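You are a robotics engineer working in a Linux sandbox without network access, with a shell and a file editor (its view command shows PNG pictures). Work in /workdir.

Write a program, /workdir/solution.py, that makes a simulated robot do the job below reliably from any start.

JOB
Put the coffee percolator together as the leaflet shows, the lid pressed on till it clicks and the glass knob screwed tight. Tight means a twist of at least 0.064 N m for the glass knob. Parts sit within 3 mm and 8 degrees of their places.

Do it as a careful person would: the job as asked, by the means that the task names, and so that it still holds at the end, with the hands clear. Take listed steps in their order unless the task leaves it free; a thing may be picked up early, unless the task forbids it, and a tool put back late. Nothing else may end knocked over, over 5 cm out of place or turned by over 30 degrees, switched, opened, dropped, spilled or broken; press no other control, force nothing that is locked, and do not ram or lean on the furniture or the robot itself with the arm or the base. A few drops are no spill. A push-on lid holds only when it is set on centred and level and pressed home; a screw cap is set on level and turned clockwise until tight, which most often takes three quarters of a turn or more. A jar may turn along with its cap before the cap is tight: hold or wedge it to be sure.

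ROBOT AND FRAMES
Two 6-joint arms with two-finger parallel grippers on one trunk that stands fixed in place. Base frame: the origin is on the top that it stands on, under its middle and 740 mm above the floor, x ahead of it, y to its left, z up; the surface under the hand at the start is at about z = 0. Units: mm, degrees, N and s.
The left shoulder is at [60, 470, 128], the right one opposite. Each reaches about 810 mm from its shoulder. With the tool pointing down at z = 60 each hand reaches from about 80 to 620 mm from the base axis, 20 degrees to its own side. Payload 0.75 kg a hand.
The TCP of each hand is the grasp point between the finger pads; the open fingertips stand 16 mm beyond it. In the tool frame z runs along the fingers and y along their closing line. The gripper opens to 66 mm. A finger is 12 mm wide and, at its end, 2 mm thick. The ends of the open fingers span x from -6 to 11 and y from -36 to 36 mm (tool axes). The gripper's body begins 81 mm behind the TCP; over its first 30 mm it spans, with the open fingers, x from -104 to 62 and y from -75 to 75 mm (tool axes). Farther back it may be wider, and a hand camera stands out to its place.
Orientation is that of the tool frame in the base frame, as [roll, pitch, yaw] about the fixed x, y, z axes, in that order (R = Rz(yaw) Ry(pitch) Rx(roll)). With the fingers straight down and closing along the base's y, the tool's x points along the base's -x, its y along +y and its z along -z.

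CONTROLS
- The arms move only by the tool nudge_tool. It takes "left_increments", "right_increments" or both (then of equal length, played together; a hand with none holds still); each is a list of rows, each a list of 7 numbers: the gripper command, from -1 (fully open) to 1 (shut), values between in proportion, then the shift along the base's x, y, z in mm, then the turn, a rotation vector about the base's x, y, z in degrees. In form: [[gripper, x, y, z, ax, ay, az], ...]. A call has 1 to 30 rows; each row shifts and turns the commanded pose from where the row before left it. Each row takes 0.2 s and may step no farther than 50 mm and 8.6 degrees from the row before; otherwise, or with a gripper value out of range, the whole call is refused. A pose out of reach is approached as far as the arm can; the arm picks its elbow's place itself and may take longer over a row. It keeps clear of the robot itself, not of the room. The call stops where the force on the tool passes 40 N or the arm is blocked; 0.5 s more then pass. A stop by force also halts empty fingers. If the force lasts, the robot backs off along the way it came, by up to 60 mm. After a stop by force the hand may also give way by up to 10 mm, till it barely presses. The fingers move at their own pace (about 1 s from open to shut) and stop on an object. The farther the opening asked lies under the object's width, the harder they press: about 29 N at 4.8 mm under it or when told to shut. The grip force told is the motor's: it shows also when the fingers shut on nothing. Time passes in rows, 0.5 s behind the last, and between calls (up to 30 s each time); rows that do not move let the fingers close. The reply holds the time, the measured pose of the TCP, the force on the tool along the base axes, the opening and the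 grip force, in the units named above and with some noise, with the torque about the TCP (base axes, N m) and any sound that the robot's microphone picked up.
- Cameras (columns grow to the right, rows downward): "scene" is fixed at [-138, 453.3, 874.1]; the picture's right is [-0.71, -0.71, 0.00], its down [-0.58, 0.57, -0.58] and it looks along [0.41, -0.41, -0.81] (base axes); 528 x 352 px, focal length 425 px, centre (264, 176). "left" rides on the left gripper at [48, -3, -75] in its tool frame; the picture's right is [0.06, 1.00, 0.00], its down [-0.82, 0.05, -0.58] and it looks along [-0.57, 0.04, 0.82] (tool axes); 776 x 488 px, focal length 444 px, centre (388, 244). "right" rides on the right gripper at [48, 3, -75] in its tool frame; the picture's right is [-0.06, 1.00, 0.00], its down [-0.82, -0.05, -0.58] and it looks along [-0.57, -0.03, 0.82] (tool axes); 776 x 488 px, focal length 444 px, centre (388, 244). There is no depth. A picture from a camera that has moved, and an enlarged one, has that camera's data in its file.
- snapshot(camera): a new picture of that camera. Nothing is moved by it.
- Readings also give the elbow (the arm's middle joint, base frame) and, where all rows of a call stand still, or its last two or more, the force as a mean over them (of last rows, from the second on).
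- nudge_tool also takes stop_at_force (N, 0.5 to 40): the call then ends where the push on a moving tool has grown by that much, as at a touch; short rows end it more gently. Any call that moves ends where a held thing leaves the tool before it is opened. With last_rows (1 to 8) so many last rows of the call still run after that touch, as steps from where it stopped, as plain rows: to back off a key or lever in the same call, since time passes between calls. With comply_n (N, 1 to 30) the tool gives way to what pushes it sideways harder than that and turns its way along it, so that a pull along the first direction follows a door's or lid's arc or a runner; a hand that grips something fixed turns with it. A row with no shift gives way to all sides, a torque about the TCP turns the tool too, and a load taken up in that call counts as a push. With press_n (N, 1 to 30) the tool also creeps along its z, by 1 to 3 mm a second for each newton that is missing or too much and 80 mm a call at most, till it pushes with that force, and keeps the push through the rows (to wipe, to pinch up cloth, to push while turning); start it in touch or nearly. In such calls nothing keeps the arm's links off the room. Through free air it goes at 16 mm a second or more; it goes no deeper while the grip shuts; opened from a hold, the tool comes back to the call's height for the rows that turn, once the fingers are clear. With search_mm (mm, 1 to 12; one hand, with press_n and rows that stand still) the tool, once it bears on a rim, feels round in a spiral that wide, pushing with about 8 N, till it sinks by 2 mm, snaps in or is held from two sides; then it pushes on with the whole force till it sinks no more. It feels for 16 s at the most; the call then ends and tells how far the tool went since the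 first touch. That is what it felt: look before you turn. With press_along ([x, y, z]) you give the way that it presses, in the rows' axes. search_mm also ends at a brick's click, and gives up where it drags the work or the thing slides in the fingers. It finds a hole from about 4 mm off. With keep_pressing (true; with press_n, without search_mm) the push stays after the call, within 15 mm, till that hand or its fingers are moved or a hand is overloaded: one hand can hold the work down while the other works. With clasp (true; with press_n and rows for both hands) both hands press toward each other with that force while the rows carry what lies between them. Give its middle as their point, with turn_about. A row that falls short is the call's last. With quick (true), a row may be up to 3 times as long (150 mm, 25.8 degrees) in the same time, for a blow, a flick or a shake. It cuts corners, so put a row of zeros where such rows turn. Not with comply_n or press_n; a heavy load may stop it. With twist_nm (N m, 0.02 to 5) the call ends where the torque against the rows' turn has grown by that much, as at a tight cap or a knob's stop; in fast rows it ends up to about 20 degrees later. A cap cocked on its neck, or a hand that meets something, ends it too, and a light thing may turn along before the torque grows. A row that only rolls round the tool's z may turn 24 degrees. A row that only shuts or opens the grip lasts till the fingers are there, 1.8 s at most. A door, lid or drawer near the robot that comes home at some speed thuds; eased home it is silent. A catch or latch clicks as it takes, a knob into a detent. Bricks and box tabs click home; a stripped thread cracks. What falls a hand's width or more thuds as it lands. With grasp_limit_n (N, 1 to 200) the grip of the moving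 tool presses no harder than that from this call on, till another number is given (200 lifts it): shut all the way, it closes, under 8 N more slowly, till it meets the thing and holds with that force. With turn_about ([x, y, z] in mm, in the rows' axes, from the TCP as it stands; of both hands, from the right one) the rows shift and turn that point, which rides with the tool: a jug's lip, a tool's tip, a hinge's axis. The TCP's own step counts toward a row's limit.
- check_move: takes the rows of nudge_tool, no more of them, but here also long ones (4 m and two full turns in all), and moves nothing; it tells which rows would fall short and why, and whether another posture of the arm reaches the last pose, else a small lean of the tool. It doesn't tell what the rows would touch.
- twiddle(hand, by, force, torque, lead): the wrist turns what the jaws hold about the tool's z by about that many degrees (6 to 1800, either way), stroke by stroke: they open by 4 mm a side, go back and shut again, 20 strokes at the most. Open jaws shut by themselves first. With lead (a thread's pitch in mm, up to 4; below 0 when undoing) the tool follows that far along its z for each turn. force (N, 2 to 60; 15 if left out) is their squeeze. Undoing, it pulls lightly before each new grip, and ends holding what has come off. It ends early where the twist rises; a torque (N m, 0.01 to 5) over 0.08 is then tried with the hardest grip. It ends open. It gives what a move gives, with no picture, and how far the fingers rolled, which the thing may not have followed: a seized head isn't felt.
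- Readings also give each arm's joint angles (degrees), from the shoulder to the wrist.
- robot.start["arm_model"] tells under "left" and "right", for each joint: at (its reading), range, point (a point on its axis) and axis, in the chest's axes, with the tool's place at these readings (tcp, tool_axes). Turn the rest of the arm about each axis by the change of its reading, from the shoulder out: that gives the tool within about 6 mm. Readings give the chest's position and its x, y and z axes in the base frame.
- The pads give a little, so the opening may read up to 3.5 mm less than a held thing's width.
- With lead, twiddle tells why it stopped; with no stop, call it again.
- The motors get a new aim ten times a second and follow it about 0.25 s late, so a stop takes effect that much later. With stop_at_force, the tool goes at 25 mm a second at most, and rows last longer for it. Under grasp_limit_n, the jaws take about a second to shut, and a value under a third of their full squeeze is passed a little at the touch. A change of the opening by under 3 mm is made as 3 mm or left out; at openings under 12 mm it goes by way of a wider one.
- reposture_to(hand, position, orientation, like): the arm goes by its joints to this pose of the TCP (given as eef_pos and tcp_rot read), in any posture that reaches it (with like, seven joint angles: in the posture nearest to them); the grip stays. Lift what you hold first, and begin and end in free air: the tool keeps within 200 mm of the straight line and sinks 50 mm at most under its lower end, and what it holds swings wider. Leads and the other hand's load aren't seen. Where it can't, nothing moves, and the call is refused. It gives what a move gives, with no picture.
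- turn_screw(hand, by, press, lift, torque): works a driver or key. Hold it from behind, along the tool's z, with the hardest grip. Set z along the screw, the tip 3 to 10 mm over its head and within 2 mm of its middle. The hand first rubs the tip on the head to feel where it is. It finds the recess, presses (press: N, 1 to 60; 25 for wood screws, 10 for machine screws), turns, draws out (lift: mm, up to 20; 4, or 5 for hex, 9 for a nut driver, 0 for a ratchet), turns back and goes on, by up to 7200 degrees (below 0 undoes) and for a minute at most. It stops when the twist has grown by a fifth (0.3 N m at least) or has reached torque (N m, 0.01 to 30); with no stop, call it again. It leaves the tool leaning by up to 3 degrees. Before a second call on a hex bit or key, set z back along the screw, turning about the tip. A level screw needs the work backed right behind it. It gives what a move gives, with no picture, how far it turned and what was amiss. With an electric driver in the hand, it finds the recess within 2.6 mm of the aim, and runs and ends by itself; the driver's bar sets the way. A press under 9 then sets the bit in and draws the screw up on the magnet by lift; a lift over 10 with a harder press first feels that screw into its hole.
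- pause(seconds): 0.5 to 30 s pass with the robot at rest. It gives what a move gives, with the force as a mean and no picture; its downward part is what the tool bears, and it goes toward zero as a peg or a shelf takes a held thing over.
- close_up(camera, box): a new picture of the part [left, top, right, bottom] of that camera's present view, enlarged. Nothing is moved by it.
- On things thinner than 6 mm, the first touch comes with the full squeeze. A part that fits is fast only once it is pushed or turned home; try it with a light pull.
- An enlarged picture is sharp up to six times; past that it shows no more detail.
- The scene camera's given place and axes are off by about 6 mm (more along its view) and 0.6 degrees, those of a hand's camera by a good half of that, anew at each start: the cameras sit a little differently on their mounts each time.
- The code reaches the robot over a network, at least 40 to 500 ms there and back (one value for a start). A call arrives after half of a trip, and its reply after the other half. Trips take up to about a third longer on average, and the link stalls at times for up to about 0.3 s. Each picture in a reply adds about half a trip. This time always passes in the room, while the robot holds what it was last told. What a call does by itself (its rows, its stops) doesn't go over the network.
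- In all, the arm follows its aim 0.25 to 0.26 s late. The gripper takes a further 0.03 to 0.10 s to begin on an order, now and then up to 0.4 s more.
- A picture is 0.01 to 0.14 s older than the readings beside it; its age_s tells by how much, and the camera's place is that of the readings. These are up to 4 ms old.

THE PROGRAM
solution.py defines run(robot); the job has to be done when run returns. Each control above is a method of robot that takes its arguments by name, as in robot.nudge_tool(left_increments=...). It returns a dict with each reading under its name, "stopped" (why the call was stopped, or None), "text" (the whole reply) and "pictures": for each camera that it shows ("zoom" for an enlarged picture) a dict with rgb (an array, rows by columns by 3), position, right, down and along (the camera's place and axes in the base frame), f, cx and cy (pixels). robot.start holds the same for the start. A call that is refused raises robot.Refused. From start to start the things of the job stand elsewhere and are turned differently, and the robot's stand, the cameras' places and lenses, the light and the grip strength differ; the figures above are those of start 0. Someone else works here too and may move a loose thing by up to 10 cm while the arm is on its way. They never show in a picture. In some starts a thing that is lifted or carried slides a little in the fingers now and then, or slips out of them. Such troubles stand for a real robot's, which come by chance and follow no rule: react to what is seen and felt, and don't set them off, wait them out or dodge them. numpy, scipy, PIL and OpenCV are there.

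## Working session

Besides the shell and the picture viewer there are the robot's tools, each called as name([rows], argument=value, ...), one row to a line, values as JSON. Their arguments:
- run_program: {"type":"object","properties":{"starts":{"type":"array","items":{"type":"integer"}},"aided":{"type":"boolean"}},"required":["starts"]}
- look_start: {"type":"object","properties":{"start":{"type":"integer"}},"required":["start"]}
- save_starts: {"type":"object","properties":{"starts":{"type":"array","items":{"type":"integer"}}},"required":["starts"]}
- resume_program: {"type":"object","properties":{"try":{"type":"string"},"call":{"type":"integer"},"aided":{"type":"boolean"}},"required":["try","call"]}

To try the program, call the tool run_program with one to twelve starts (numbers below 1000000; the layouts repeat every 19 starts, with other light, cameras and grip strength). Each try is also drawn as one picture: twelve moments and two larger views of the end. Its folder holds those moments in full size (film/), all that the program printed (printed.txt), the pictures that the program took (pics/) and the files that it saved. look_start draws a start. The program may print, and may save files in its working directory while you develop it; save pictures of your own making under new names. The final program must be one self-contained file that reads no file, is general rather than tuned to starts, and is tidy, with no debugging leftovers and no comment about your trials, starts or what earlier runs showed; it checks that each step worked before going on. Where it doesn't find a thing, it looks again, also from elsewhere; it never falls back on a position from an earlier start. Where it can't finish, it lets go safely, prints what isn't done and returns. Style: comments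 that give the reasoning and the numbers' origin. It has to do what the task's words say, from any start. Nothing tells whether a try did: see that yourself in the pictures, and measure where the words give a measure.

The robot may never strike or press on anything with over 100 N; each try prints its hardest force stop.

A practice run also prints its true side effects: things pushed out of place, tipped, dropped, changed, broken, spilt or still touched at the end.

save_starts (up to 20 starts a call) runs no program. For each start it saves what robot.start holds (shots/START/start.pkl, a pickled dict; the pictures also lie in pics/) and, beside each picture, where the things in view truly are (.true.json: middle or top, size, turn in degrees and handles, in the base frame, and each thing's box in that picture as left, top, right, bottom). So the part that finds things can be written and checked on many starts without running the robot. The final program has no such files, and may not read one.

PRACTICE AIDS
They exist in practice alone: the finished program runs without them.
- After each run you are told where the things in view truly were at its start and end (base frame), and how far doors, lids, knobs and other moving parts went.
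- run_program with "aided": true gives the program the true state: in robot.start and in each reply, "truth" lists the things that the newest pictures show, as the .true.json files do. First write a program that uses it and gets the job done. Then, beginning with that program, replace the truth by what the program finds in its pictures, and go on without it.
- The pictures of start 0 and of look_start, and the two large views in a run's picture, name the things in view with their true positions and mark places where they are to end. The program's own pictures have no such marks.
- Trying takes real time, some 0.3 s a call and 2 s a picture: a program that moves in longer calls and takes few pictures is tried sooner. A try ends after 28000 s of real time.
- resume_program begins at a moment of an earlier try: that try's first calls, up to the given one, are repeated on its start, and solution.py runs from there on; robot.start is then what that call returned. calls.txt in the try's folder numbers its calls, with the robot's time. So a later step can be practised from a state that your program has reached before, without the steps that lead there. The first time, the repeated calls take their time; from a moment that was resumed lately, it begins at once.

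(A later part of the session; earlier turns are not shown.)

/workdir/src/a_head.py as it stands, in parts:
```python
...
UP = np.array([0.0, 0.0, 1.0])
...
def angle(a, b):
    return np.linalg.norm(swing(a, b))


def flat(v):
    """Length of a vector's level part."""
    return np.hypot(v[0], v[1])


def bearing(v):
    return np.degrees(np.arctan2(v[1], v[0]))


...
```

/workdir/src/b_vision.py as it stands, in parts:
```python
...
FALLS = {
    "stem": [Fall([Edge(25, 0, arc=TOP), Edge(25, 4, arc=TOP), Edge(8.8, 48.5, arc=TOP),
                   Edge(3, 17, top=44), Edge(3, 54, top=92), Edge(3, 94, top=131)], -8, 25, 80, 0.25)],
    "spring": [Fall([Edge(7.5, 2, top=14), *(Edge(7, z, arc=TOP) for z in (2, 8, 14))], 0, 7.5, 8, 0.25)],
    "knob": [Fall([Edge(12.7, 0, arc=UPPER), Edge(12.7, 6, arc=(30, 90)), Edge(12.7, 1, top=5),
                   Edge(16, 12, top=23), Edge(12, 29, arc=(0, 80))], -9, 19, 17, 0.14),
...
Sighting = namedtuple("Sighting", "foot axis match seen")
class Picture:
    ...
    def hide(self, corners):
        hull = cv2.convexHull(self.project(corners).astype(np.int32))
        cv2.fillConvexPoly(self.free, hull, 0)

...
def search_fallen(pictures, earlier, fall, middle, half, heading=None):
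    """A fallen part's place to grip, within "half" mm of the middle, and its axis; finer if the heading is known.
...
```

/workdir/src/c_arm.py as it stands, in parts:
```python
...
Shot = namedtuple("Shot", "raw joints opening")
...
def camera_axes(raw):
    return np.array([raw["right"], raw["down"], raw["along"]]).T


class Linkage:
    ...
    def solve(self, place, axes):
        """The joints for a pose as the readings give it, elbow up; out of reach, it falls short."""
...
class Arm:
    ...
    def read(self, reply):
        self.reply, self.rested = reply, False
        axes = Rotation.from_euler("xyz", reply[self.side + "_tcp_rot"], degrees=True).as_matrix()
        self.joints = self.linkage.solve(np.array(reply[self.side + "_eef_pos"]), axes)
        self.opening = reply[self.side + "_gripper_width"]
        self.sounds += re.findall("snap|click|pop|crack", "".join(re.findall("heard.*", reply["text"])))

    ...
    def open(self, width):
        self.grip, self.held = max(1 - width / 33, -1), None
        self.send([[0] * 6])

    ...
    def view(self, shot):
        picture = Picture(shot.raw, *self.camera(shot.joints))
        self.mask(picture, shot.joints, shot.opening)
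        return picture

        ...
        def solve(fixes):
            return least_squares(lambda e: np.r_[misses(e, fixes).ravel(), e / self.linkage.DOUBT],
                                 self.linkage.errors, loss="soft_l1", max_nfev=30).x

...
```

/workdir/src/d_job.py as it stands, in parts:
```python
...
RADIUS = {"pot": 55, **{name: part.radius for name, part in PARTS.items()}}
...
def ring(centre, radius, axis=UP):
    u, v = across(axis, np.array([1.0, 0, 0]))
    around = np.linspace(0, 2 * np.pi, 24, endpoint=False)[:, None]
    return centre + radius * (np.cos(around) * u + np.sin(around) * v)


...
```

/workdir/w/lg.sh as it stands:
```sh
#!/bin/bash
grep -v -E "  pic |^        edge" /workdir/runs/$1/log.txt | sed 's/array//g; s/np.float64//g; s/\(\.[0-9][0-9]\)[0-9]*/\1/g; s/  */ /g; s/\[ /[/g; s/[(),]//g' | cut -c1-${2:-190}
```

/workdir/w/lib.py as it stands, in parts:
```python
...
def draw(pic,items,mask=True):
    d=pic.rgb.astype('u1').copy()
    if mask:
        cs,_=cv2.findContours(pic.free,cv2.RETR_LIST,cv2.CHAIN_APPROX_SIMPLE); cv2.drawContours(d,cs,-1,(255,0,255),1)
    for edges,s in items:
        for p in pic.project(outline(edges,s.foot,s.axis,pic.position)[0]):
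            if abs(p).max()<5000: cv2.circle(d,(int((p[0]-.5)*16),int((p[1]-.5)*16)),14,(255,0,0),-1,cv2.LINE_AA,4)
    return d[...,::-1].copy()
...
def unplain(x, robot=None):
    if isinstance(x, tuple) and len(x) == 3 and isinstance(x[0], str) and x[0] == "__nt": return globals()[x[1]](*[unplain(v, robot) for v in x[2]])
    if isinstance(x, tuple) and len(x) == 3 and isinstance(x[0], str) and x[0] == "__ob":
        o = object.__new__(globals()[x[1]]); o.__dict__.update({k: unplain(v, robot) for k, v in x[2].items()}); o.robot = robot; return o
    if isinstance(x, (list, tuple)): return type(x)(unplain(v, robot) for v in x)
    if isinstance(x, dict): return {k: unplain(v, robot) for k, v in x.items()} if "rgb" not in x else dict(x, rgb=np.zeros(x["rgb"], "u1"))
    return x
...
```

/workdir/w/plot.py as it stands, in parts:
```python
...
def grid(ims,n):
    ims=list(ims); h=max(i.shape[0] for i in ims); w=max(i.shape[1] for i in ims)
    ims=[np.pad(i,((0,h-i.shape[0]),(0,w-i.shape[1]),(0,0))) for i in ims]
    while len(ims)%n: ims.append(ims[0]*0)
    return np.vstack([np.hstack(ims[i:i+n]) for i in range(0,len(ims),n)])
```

```bash
cd /workdir; ls runs/032_start0 | head -30; ls runs/032_start0/pics | wc -l; cat w/m.py; ls runs | tail -20; du -sh runs; df -h . | tail -1
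```

```text
calls.txt
d001.jpg
d002.jpg
d003.jpg
d004.jpg
d005.jpg
d006.jpg
d007.jpg
d008.jpg
d009.jpg
d010.jpg
d011.jpg
d012.jpg
d013.jpg
film
film.png
log.txt
pics
printed.txt
recs.pkl
s0108_recover_stem.pkl
s0110_refind_stem.pkl
s0174_rescue_stem.pkl
s0198_recover_stem.pkl
s0201_refind_stem.pkl
s0266_rescue_stem.pkl
s0287_recover_stem.pkl
s0290_refind_stem.pkl
s0355_rescue_stem.pkl
s0376_recover_stem.pkl
734
import sys,cv2,glob; sys.path.insert(0,'/workdir/w')
from plot import grid
d=glob.glob('/workdir/runs/'+sys.argv[1])[0]; ns=[]
for a in sys.argv[2:]:
    ns+=list(range(int(a.split('-')[0]),int(a.split('-')[-1])+1))
import os; ims=[cv2.imread(f"{d}/d{n:03d}.jpg") for n in ns if os.path.exists(f"{d}/d{n:03d}.jpg")]; ims=[i for i in ims if i is not None]
c=2 if len(ims)<=4 else 3 if len(ims)<=12 else 4
cv2.imwrite('/workdir/w/a.png',grid([cv2.resize(i,None,fx=2/c,fy=2/c,interpolation=cv2.INTER_AREA) for i in ims],c))
029_start2
029_start3
029_start4
029_start5
029_start6
030_start45
031_start27
031_start28
031_start30
031_start32
031_start33
031_start34
031_start35
031_start7
032_start0
032_start2
032_start3
032_start4
032_start5
032_start6
5.7G	runs
/dev/vda        252G  7.4G   74G  10% /
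```

```bash
cd /workdir; sed -n 165,200p runs/032_start5/calls.txt | cut -c1-150; ls runs/032_start5/pics | sed -n 30,70p; cat w/plot.py | head -30
```

```text
165 459.5 s nudge_tool
166 460.9 s pause
167 461.3 s snapshot
168 465.2 s nudge_tool
169 466.7 s pause
170 467.1 s snapshot
171 472.4 s nudge_tool
172 503.3 s nudge_tool
173 508.4 s nudge_tool
174 509.9 s pause
175 510.3 s close_up
176 516.8 s nudge_tool
177 518.3 s pause
178 518.6 s close_up
179 525.0 s nudge_tool
180 526.4 s pause
181 526.8 s close_up
182 533.5 s nudge_tool
183 538.8 s nudge_tool
184 543.5 s nudge_tool
185 544.6 s nudge_tool
186 547.1 s nudge_tool
187 548.4 s nudge_tool
188 549.8 s nudge_tool
189 555.1 s nudge_tool
190 562.1 s nudge_tool
191 569.1 s nudge_tool
192 573.6 s nudge_tool
193 576.7 s nudge_tool
194 579.2 s nudge_tool
195 580.5 s nudge_tool
196 582.0 s nudge_tool
197 585.9 s nudge_tool
198 587.4 s nudge_tool
199 594.1 s nudge_tool
200 600.4 s nudge_tool
056_right.png
060_right.json
060_right.png
064_right.json
064_right.png
070_right.json
070_right.png
073_right.json
073_right.png
077_right.json
077_right.png
082_right.json
082_right.png
085_right.json
085_right.png
090_zoom.json
090_zoom.png
095_zoom.json
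095_zoom.png
099_zoom.json
099_zoom.png
1001_left.json
1001_left.png
1004_left.json
1004_left.png
1008_left.json
1008_left.png
1011_left.json
1011_left.png
1014_left.json
1014_left.png
1017_right.json
1017_right.png
1020_right.json
1020_right.png
1023_right.json
1023_right.png
1026_right.json
1026_right.png
1031_right.json
1031_right.png
import numpy as np, cv2
COL=[(0,0,220),(0,160,0),(220,0,0),(0,160,200),(200,0,200),(160,160,0),(0,0,0),(128,128,128)]
def panel(Y,W=1400,H=250,title='',X=None,dots=False):
    Y=np.asarray(Y,float).reshape(len(Y),-1); im=np.full((H,W,3),255,np.uint8)
    X=np.arange(len(Y)) if X is None else np.asarray(X)
    lo,hi=np.nanmin(Y),np.nanmax(Y); hi+=1e-9
    st=10**np.floor(np.log10((hi-lo)/2)); st*= 1 if (hi-lo)/st<8 else 2 if (hi-lo)/st<16 else 5
    fy=lambda y:H-8-(y-lo)/(hi-lo)*(H-16); fx=lambda x:50+(x-X.min())/(np.ptp(X)+1e-9)*(W-60)
    for g in np.arange(np.ceil(lo/st)*st,hi,st):
        cv2.line(im,(45,int(fy(g))),(W,int(fy(g))),(225,225,225)); cv2.putText(im,'%.3g'%round(g,6),(2,int(fy(g))+4),0,.4,(0,0,0))
    for k in range(Y.shape[1]):
        ok=np.isfinite(Y[:,k]); P=np.c_[fx(X[ok]),fy(Y[ok,k])].astype(np.int32)
        if dots:
            for p in P: cv2.circle(im,tuple(int(v) for v in p),2,COL[k%8],-1)
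        else: cv2.polylines(im,[P],False,COL[k%8],1,cv2.LINE_AA)
    cv2.putText(im,title,(60,14),0,.5,(0,0,0)); return im
def grid(ims,n):
    ims=list(ims); h=max(i.shape[0] for i in ims); w=max(i.shape[1] for i in ims)
    ims=[np.pad(i,((0,h-i.shape[0]),(0,w-i.shape[1]),(0,0))) for i in ims]
    while len(ims)%n: ims.append(ims[0]*0)
    return np.vstack([np.hstack(ims[i:i+n]) for i in range(0,len(ims),n)])
```

```bash
cd /workdir; cat > w/z.py <<'E'
import sys,cv2,glob,os; sys.path.insert(0,'/workdir/w')
from plot import grid
d='/workdir/runs/'+sys.argv[1]+'/pics/'; a,b=map(int,sys.argv[2].split('-'))
fs=sorted([f for f in os.listdir(d) if f.endswith('.png') and a<=int(f.split('_')[0])<=b], key=lambda f:int(f.split('_')[0]))
ims=[]
for f in fs:
    i=cv2.imread(d+f); cv2.putText(i,f,(5,22),0,.7,(0,255,0),2); ims.append(i)
c=2 if len(ims)<=4 else 3 if len(ims)<=12 else 4
cv2.imwrite('/workdir/w/a.png',grid([cv2.resize(i,None,fx=2/c,fy=2/c,interpolation=cv2.INTER_AREA) for i in ims],c)); print(fs)
E
python3 w/z.py 032_start5 173-215
```

```text
['173_right.png', '176_right.png', '179_right.png', '183_right.png', '187_right.png', '190_right.png', '194_right.png', '198_right.png', '201_right.png', '204_right.png', '211_zoom.png', '214_zoom.png']
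```

View /workdir/w/a.png

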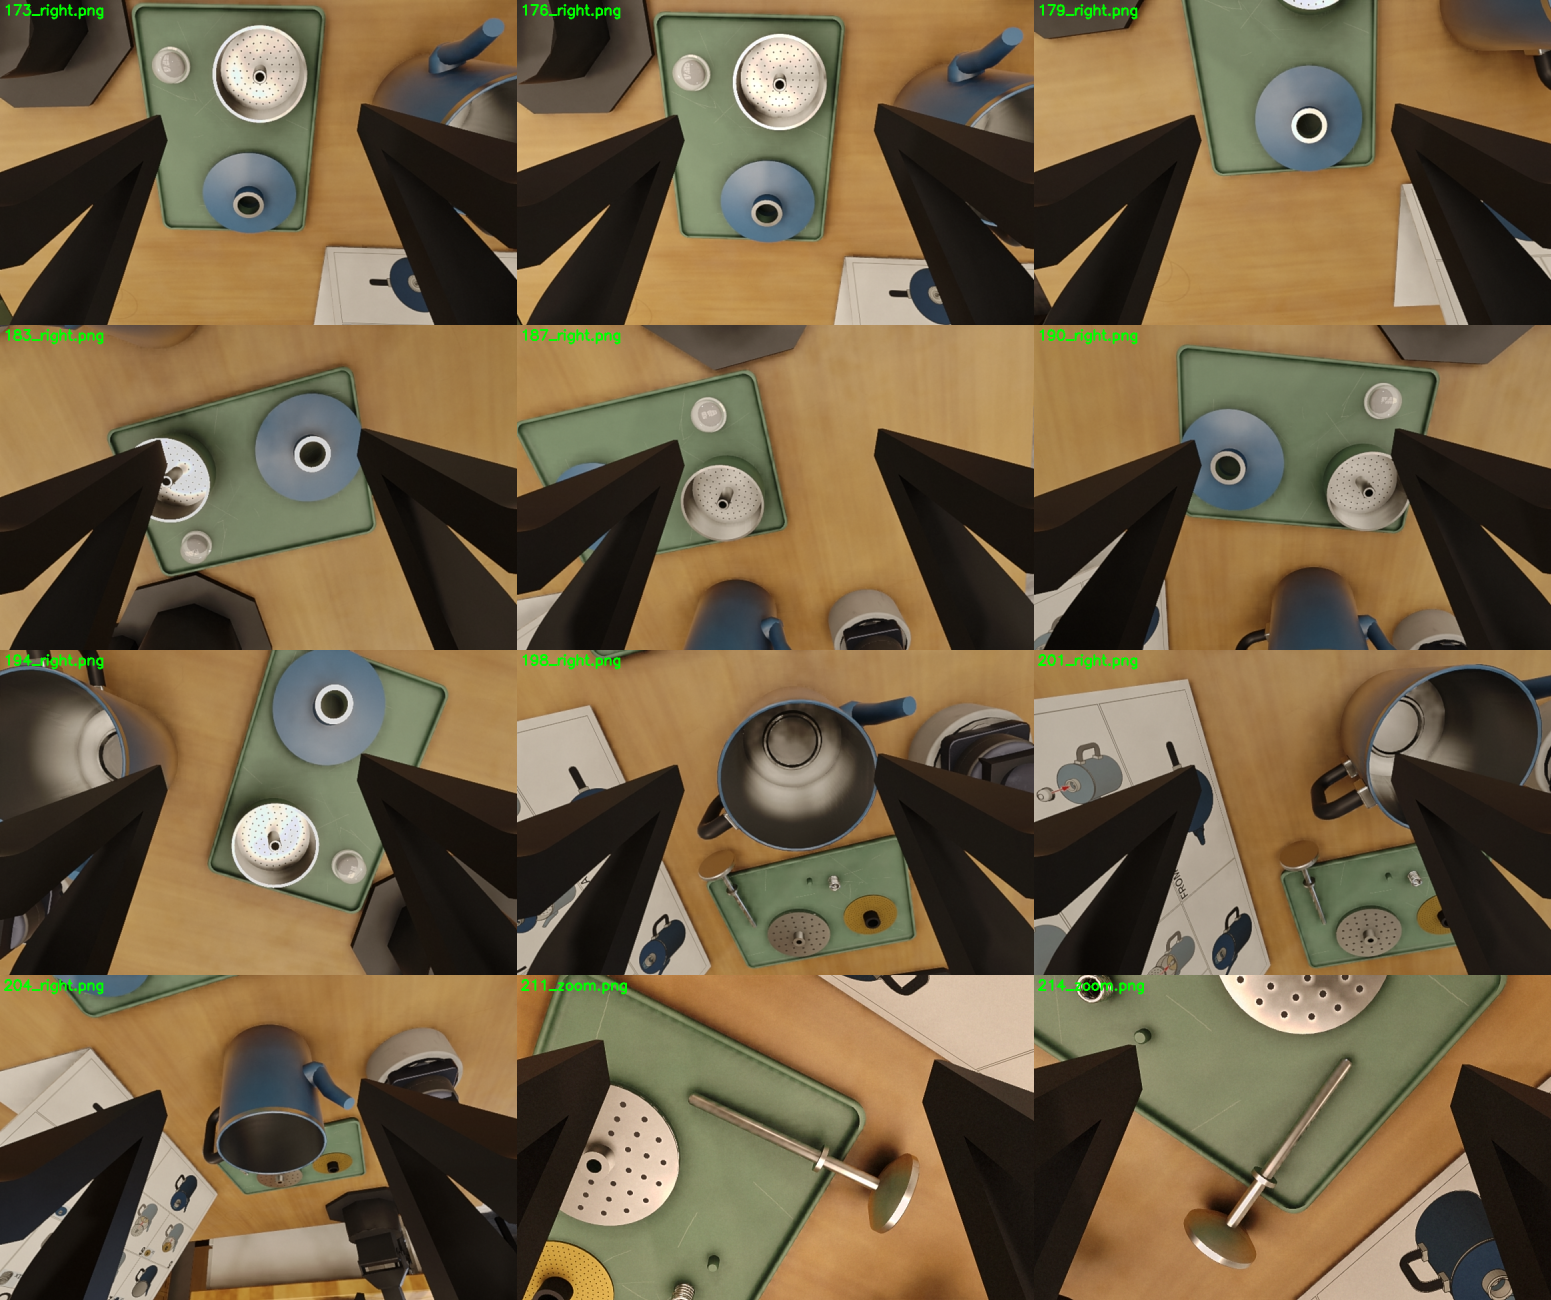

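```bash
cd /workdir; ls runs/032_start5/pics | grep png | sort -n | sed -n 1,45p | tr '\n' ' '; python3 w/z.py 032_start5 5-28; w/lg.sh 032_start5 | head -22
```

```text
000_left.png 000_right.png 000_scene.png 005_left.png 009_left.png 013_left.png 019_left.png 023_left.png 027_left.png 033_left.png 036_left.png 042_zoom.png 048_zoom.png 051_zoom.png 056_right.png 060_right.png 064_right.png 070_right.png 073_right.png 077_right.png 082_right.png 085_right.png 090_zoom.png 095_zoom.png 099_zoom.png 105_zoom.png 137_left.png 141_left.png 144_left.png 147_left.png 152_left.png 155_left.png 159_left.png 163_left.png 166_left.png 170_left.png 173_right.png 176_right.png 179_right.png 183_right.png 187_right.png 190_right.png 194_right.png 198_right.png 201_right.png ['005_left.png', '009_left.png', '013_left.png', '019_left.png', '023_left.png', '027_left.png']
== survey call 0 t 0.0 0.0 cpu 1
cal left 12 12 fssfsffsfspp [0.5 0.6 1.1 0.2 1.1 0.7 0.9 1. 1. 0.6 1.8 2.6] [0.32 -0.28 0.19 1.89 -1.43 -0.07 -0.04 -0.47 -0.25 0.22 0.19 -0.03 0.02] [-0.37 -0.6 4.88]
votes pot [[169.0 -55.0 1.0] 0.87 2]
cal left 15 15 fssfsffsfsppppp [0.5 0.6 1.2 0.2 1.1 0.8 0.9 1. 1. 0.6 0.9 2.7 0.7 0.9 0.2] [0.3 -0.31 0.19 1.93 -1.37 -0.07 -0.01 -0.45 -0.28 0.2 0.19 -0.03 -0.09] [-0.37 -0.6 4.88]
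votes pot [[168.0 -56.0 0.0] 1.66 3]
cal right 17 15 bllslbslblbpsfpsf [1.3 1. 1.1 0.8 1.3 0.6 0.9 0.6 1. 0.9 0.5 2.3 0.5 0.7 0.4] [-0.02 -0.05 -1. -0.12 -2.1 -0.12 0.02 -0.23 -0.32 0.25 -0.03 -0.04 -0.01] [1.48 -0.47 1.19]
votes pot [[175.0 -58.0 1.0] 1.91 2]
cal right 20 18 bllslbslblbpsfpsfppp [1.3 0.9 1.1 0.7 1.3 0.6 0.8 0.5 1.1 1. 0.6 2.4 0.6 0.6 0.4 0.6 0.2 0.4] [0.02 -0.23 -1. -0.04 -2.11 -0.15 0.15 -0.15 -0.39 0.25 -0.01 -0.04 -0.36] [1.48
votes pot [[174.0 -58.0 0.0] 3.23 4]
votes lid [[275.0 -253.0 6.0] 4.7 5]
votes spreader [[229.0 228.0 5.0] 6.44 7 [118.0 -240.0 7.0] 0.72 2 [133.0 -236.0 0.0] 0.37 1]
votes basket [[127.0 -236.0 4.0] 4.42 6]
votes filter [[120.0 219.0 5.0] 6.78 7]
votes stem [[282.0 141.0 5.0] 5.91 7 [417.0 176.0 6.0] 0.16 1]
votes knob [[118.0 -326.0 5.0] 3.93 5 [406.0 165.0 5.0] 0.17 1]
votes spring [[160.0 141.0 5.0] 4.91 5 [459.0 146.0 5.0] 0.13 1]
 sight stem [281.84 141.18 5.61] [-0.65 -0.19 0.21] [0.16 -0.27] 0.75 pad [282.39 143.24 180.42] w 66.1
 overturn 19.30 19.30 45.0 45.0 0.70
 at [0.71 -0.77 1.24] [-38.97 0.28 132.68 -69.03 34.26 -72.71]
 shut stem [-0.71 0.77 -1.24]
 at [-0.13 1.12 -0.18] [-43.96 6.57 129.46 -74.22 29.75 108.92]
== recover stem call 105 t 323.5 222.1 cpu 62
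```

View /workdir/w/a.png

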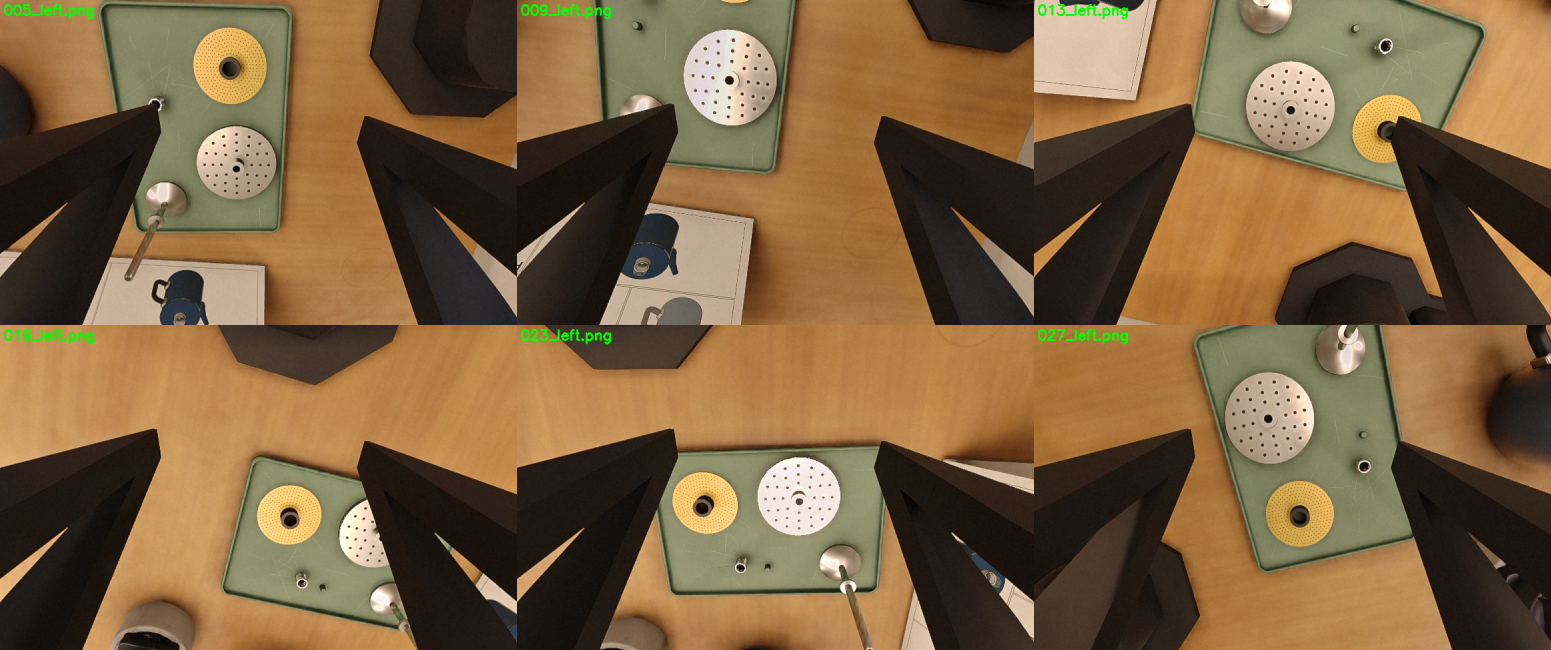

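```bash
cd /workdir; cat w/t17.py; echo ------; cat w/t22.py; echo -----; cat w/lib.py; echo ----; cat w/st.py; cat runs/032_start5/pics/211_zoom.json
```

```text
exec(open('/workdir/w/lib.py').read())
def unpack(d):
    p=object.__new__(Picture); p.__dict__.update(d); p.rgb=p.rgb.astype(np.float32); return p
def show(pic,fall,s):
    return draw(pic,[(fall.edges,Sighting(s.foot-fall.hold*s.axis,s.axis,0,0))])
def data(run):
    o=pickle.load(open('runs/%s/fall.pkl'%run,'rb'))
    for k in ('first','now','close'): o[k]={n:[unpack(d) for d in v] for n,v in o[k].items()}
    return o
if __name__=='__main__':
  tiles=[]
  for run in sorted(glob.glob('runs/'+sys.argv[1])):
    o=data(run[5:])
    for name in sys.argv[2:]:
        if name not in o['arm']: continue
        side=o['arm'][name]
        for k,fall in enumerate(FALLS[name]):
            t=time.time()
            s=search_fallen(o['now'][side],o['first'][side],fall,o['home'][name],150)
            t1=time.time()
            f=search_fallen(o['close'][name],[],fall,o['truth'][name],25,(0,),range(-6,9,2))
            print(run[5:],name,k,'coarse',s.foot-o['truth'][name],round(bearing(s.axis)),'%.2f'%s.match,'| fine',f.foot-o['truth'][name],round(bearing(f.axis)),'%.2f'%f.match,'%.0f %.0fs'%(t1-t,time.time()-t1))
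            tiles+=[cv2.resize(show(p,fall,f),None,fx=.333,fy=.333,interpolation=cv2.INTER_AREA) for p in o['close'][name]]
  cv2.imwrite('w/a.png',grid(tiles,6))
------
import os
exec(open('/workdir/w/t17.py').read().split("if __name__")[0])
runs=[r for r in sorted(glob.glob('runs/0[23][91]_*')) if os.path.exists(r+'/fall.pkl')][int(sys.argv[1])::2]
for run in runs:
    o=data(run[5:]); tl={m[0].split()[1]:int(m[1]) for m in re.findall(r"'name': '([a-z ]+)'.*?'tilt': (\d+)",open(run+'/log.txt').read())}
    for at in o['close']:
        line='%s at %s(%s):'%(run[5:],at,tl.get(at))
        for name in FALLS:
            fall,f=measure_fallen(o['close'][at],name,o['truth'][at])
            line+='  %s %.2f'%(name,f.match)+(' [tilt %.0f dz %.0f off %.0f]'%(angle(f.axis,UP),f.foot[2]-o['truth'][at][2],flat(f.foot-o['truth'][at])) if name==at else '')
        up=[max([s.match for s in Job.sweep(p,at,[TRAY],5,.5)],default=0) for p in o['close'][at]]
        print(line,'upright',np.array(up),flush=True)
-----
import pickle,glob,sys,time
sys.path.insert(0,'/workdir/w')
for f in sorted(glob.glob('/workdir/src/[a-y]_*.py')): exec(compile(open(f).read(),f,'exec'))
from plot import *
np.set_printoptions(precision=2,suppress=True,linewidth=170)
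NAMES={'percolator pot':'pot','pump stem':'stem','coil spring':'spring','coffee basket':'basket','mesh filter':'filter','water spreader':'spreader','percolator lid':'lid','glass knob':'knob'}
def draw(pic,items,mask=True):
    d=pic.rgb.astype('u1').copy()
    if mask:
        cs,_=cv2.findContours(pic.free,cv2.RETR_LIST,cv2.CHAIN_APPROX_SIMPLE); cv2.drawContours(d,cs,-1,(255,0,255),1)
    for edges,s in items:
        for p in pic.project(outline(edges,s.foot,s.axis,pic.position)[0]):
            if abs(p).max()<5000: cv2.circle(d,(int((p[0]-.5)*16),int((p[1]-.5)*16)),14,(255,0,0),-1,cv2.LINE_AA,4)
    return d[...,::-1].copy()
def rawpic(raw,p,R,w):
    pic=Picture(raw,np.array(raw['position']),np.array([raw['right'],raw['down'],raw['along']]).T)
    for s in (-1,1): pic.hide(p+finger_corners(w,s,2.5)@R.T)
    return pic
def unplain(x, robot=None):
    if isinstance(x, tuple) and len(x) == 3 and isinstance(x[0], str) and x[0] == "__nt": return globals()[x[1]](*[unplain(v, robot) for v in x[2]])
    if isinstance(x, tuple) and len(x) == 3 and isinstance(x[0], str) and x[0] == "__ob":
        o = object.__new__(globals()[x[1]]); o.__dict__.update({k: unplain(v, robot) for k, v in x[2].items()}); o.robot = robot; return o
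    if isinstance(x, (list, tuple)): return type(x)(unplain(v, robot) for v in x)
    if isinstance(x, dict): return {k: unplain(v, robot) for k, v in x.items()} if "rgb" not in x else dict(x, rgb=np.zeros(x["rgb"], "u1"))
    return x
def state(run,i=0): return unplain(pickle.load(open(sorted(glob.glob('/workdir/runs/%s/s0*.pkl'%run))[i],'rb')))
----
# load a dumped job state offline
import sys,glob,pickle,os
import numpy as np
src=''.join(open(f).read() for f in sorted(glob.glob('/workdir/src/[a-y]_*.py')))
exec(src)
np.set_printoptions(precision=1,suppress=True,linewidth=170)
def unplain(x, robot=None):
    if isinstance(x, tuple) and len(x) == 3 and isinstance(x[0], str) and x[0] == "__nt": return globals()[x[1]](*[unplain(v, robot) for v in x[2]])
    if isinstance(x, tuple) and len(x) == 3 and isinstance(x[0], str) and x[0] == "__ob":
        o = object.__new__(globals()[x[1]]); o.__dict__.update({k: unplain(v, robot) for k, v in x[2].items()}); o.robot = robot; return o
    if isinstance(x, (list, tuple)): return type(x)(unplain(v, robot) for v in x)
    if isinstance(x, dict): return {k: unplain(v, robot) for k, v in x.items()} if "rgb" not in x else dict(x, rgb=np.zeros(x["rgb"], "u1"))
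    return x
def state(run,call):
    return unplain(pickle.load(open(sorted(glob.glob('/workdir/runs/%s/s%04d_*.pkl'%(run,call)))[0],'rb')))
{"position": [374.2, 186.3, 280.2], "right": [0.4464, -0.8948, 0.0137], "down": [-0.8423, -0.4149, 0.3439], "along": [-0.3021, -0.165, -0.9389], "f": 707.7, "cx": 373.0, "cy": 238.1, "age_s": 0.131}
```

```bash
cd /workdir; cat > w/t30.py <<'E'
exec(open('/workdir/w/lib.py').read())
import json,os
def load(run,arm,stem):
    raw=json.load(open(f'runs/{run}/pics/{stem}.json')); raw['rgb']=cv2.imread(f'runs/{run}/pics/{stem}.png')[...,::-1].copy()
    raw['position']=np.array(raw['position']); ca=camera_axes(raw); u,_,v=np.linalg.svd(ca); ca=u@v
    axes=ca@arm.mount[1].T; place=raw['position']-axes@arm.mount[0]
    return arm.view(Shot(raw,arm.linkage.solve(place,axes),66))
def zooms(run):
    calls=[l.split() for l in open(f'runs/{run}/calls.txt') if l.split() and l.split()[0].isdigit()]
    cu=[int(c[0]) for c in calls if c[-1] in('close_up',)]
    fs=sorted([f[:-4] for f in os.listdir(f'runs/{run}/pics') if f.endswith('zoom.png')],key=lambda f:int(f.split('_')[0]))
    assert len(cu)==len(fs),(len(cu),len(fs)); return dict(zip(cu,fs))
def show(pic,fall,s): return draw(pic,[(fall.edges,Sighting(s.foot-fall.hold*s.axis,s.axis,0,0))])
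if __name__=='__main__':
    run='032_start5'; job=unplain(pickle.load(open(f'runs/{run}/s0171_rescue_stem.pkl','rb'))); z=zooms(run); arm=job.arms[0]
    pics=[load(run,arm,z[c]) for c in (175,178,181)]; fall=FALLS['stem'][0]; spot=np.array([292.8,142.2,16.9]); tiles=[]
    t=time.time(); rough=search_fallen(pics,[],fall,spot,35); print(rough,bearing(rough.axis),time.time()-t)
    for h in (bearing(rough.axis),bearing(rough.axis)+180):
        t=time.time(); s=search_fallen(pics,[],fall,spot,45,h); print(s,bearing(s.axis),time.time()-t); tiles+=[cv2.resize(show(p,fall,s),None,fx=.66,fy=.66) for p in pics]
    cv2.imwrite('w/a.png',grid(tiles,3))
E
python3 w/t30.py
```

```text
Sighting(foot=array([291.8 , 143.2 ,  16.87]), axis=array([-0.1 ,  0.98, -0.14]), match=np.float32(0.856825), seen=1) 96.00000000000001 2.1604247093200684
Sighting(foot=array([292.8 , 143.2 ,  16.64]), axis=array([-0.08,  0.99, -0.1 ]), match=np.float32(0.95002574), seen=1) 94.50000000000001 4.092228651046753
Sighting(foot=array([287.8 , 177.2 ,  19.42]), axis=array([ 0.16, -0.99, -0.07]), match=np.float32(0.86578125), seen=1) -81.00000000000001 3.929091453552246
```

View /workdir/w/a.png

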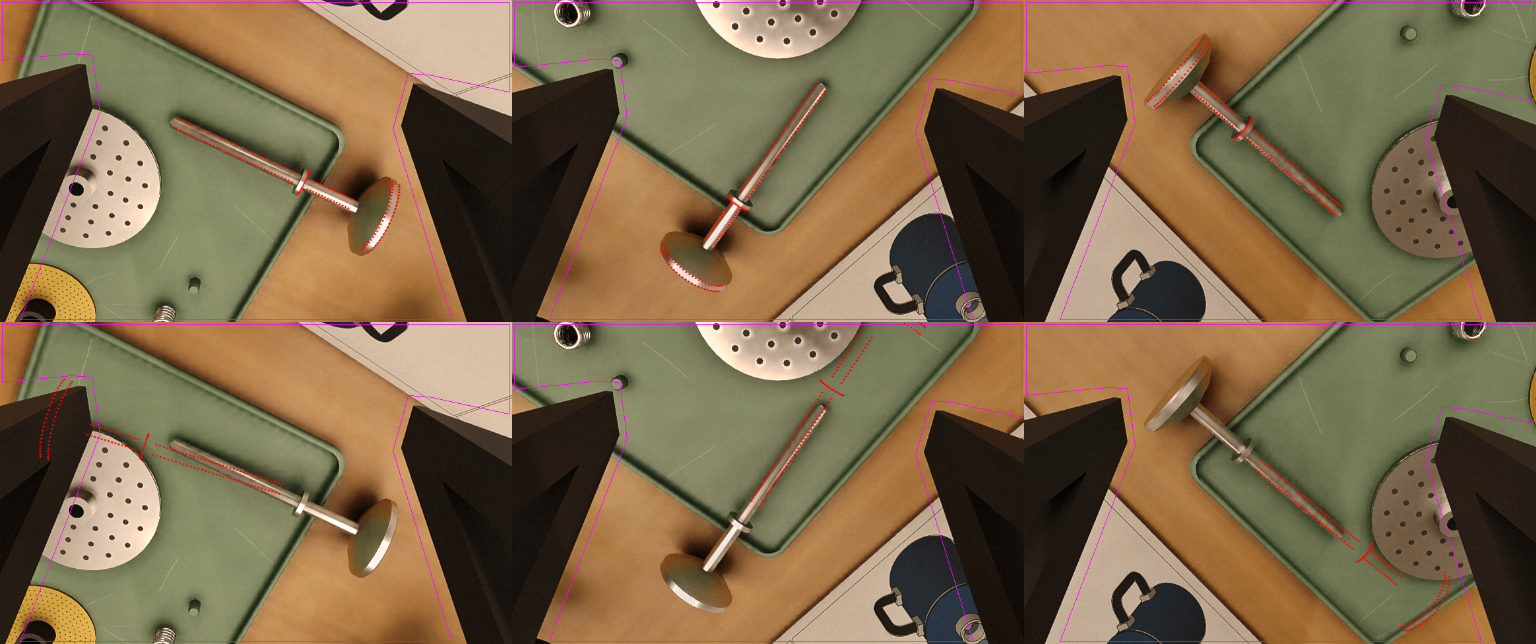

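```bash
cd /workdir; for d in runs/02[0-6]_* runs/032_*; do [ -f $d/printed.txt ] && grep -H "left the tool" $d/printed.txt | cut -c1-130; done; echo; for d in runs/02[0-6]_* runs/032_*; do [ -f $d/log.txt ] && grep -c "== pick" $d/log.txt; done | paste -sd+ | bc; ls -d runs/02[0-6]_* | wc -l
```

```text
runs/022_start3/printed.txt:Trying again, since the right arm was stopped: stopped in row 6 (right hand): the held thing left the 
runs/023_start25/printed.txt:With the spreader: the left arm was stopped: stopped in row 9 (left hand): the held thing left the to
runs/023_start25/printed.txt:With the lid: the right arm was stopped: stopped in row 7 (right hand): the held thing left the tool;
runs/023_start25/printed.txt:With the lid: the right arm was stopped: stopped in row 6 (right hand): the held thing left the tool;
runs/024_start36/printed.txt:With the stem: the left arm was stopped: stopped in row 5 (left hand): the held thing left the tool; 
runs/024_start37/printed.txt:With the lid: the right arm was stopped: stopped in row 10 (right hand): the held thing left the tool
runs/024_start39/printed.txt:With the lid: the right arm was stopped: stopped in row 7 (right hand): the held thing left the tool;
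runs/025_start42/printed.txt:With the filter: the left arm was stopped: stopped in row 7 (left hand): the held thing left the tool
runs/025_start45/printed.txt:With the basket: the right arm was stopped: stopped in row 9 (right hand): the held thing left the to
runs/025_start46/printed.txt:With the stem: the left arm was stopped: stopped in row 5 (left hand): the held thing left the tool; 
runs/032_start3/printed.txt:With the knob: the right arm was stopped: stopped in row 10 (right hand): the held thing left the tool

37bash: bc: command not found
```

```bash
cd /workdir; cat > w/t31.py <<'E'
exec(open('/workdir/w/t30.py').read().split("if __name__")[0])
def fulls(run):
    calls=[l.split() for l in open(f'runs/{run}/calls.txt') if l.split() and l.split()[0].isdigit()]
    cu=[int(c[0]) for c in calls if c[-1] in('snapshot',)]
    fs=sorted([f[:-4] for f in os.listdir(f'runs/{run}/pics') if f.endswith(('left.png','right.png')) and not f.startswith('000')],key=lambda f:int(f.split('_')[0]))
    assert len(cu)==len(fs),(len(cu),len(fs)); return dict(zip(cu,fs))
def mf(pictures,earlier,name,spot,half):
    found=[]
    for fall in FALLS[name]:
        rough=search_fallen(pictures,earlier,fall,spot,half)
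        found.append((fall,search_fallen(pictures,earlier,fall,rough.foot,8,bearing(rough.axis))))
    return max(found,key=lambda p:p[1].match)
for run in sys.argv[1:]:
    z=zooms(run); fu=fulls(run); log=open(f'runs/{run}/log.txt').read(); last=None
    for m in re.finditer(r'== rescue (\w+) call (\d+)(?:(?!==).)*?fallen \[([^\]]*)\]',log,re.S):
        name,call,spot=m[1],int(m[2]),np.array(m[3].split(),float)
        if last is not None and flat(last-spot)<12: continue
        last=spot
        job=unplain(pickle.load(open(f'runs/{run}/s{call:04d}_rescue_{name}.pkl','rb')))
        arm=job.arms[int(job.homes[name][1]<job.pot[1])]
        then=[load(run,arm,f) for c,f in fu.items() if f.endswith(arm.side)][:8]
        home=job.homes[name]
        for p in then: p.hide(np.r_[ring(home,RADIUS[name]+4),ring(home+20*UP,RADIUS[name]+4)])
        pics=[load(run,arm,f) for c,f in z.items() if call<c<call+12]
        line=f'{run} {name} {call} {spot} n={len(pics)}'
        for e in ([],then):
            fall,s=mf(pics,e,name,spot,35); line+=' | %s %.0f/%.0f %.2f'%(s.foot-spot,bearing(s.axis),angle(s.axis,UP),s.match)
        print(line,flush=True)
E
(python3 w/t31.py 032_start0 032_start2 032_start3 > w/o1.txt 2>&1 &) ; python3 w/t31.py 032_start4 032_start5 032_start6 > w/o2.txt 2>&1; sleep 45; cat w/o1.txt w/o2.txt
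```

```text
032_start0 stem 174 [297.87 197.24  16.87] n=3 | [-1.  1.  2.] 164/98 0.91 | [-1.  1.  2.] 164/98 0.70
032_start0 spring 673 [168.37 330.53  10.5 ] n=3 | [-19.     4.    -3.28] -87/92 0.74 | [-4.    2.   -2.72] -92/88 0.65
032_start0 spring 1305 [179.37 324.53  10.5 ] n=3 | [-13.     2.    -3.28] -87/92 0.73 | [-13.     2.    -3.28] -87/92 0.72
032_start2 stem 170 [363.92 180.94  16.87] n=3 | [ 2.    2.   -0.23] 64/96 1.00 | [ 2.    2.   -0.23] 64/96 0.98
032_start2 spring 372 [243.53 175.8   10.5 ] n=3 | [ 1.   -1.    1.72] 21/92 1.00 | [ 1.   -1.    1.72] 21/92 1.00
032_start2 knob 782 [ 217.72 -344.42   19.34] n=3 | [0.   1.   1.42] -40/101 0.93 | [0.   1.   1.42] -40/101 0.93
032_start3 stem 168 [230.48 201.13  16.87] n=3 | [ 4. -1.  2.] 165/98 0.96 | [3.   1.   5.05] 164/94 0.93
032_start3 spring 349 [139.55 192.4   10.5 ] n=3 | [ 2.   -1.   -0.78] 16/92 0.98 | [ 2.   -1.   -0.22] 16/88 0.96
032_start3 knob 708 [ 154.5  -348.11   19.34] n=3 | [ 0.   -2.   -3.58] 105/101 1.00 | [ 0.   -2.   -3.58] 105/101 0.99
032_start4 stem 168 [355.34 229.79  16.87] n=3 | [-1.   -1.    2.55] 76/94 1.05 | [-1.   -1.    2.55] 76/94 0.97
032_start4 knob 620 [ 263.01 -381.29   19.48] n=3 | [ 0.    0.   -3.72] 154/101 1.05 | [ 0.    0.   -3.72] 154/101 1.03
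032_start5 stem 171 [292.84 142.18  16.87] n=3 | [0.   3.   2.55] 95/94 0.95 | [ 0.    2.   -0.23] 93/96 0.93
032_start5 stem 288 [233.84  45.18  16.87] n=3 | [-1.    0.    2.24] -51/100 0.93 | [-1.    0.    2.24] -51/100 0.90
032_start6 stem 170 [284.6  211.11  16.87] n=3 | [-1.  0.  2.] -171/98 0.96 | [-1.  0.  2.] -171/98 0.91
032_start6 spring 349 [155.39 313.64  10.5 ] n=3 | [ 0.    0.   -0.78] -119/92 0.98 | [ 0.    0.   -0.78] -119/92 0.98
032_start6 knob 694 [ 181.24 -310.58   19.34] n=3 | [0.   0.   1.42] -44/101 1.05 | [0.   0.   1.42] -44/101 1.04
```

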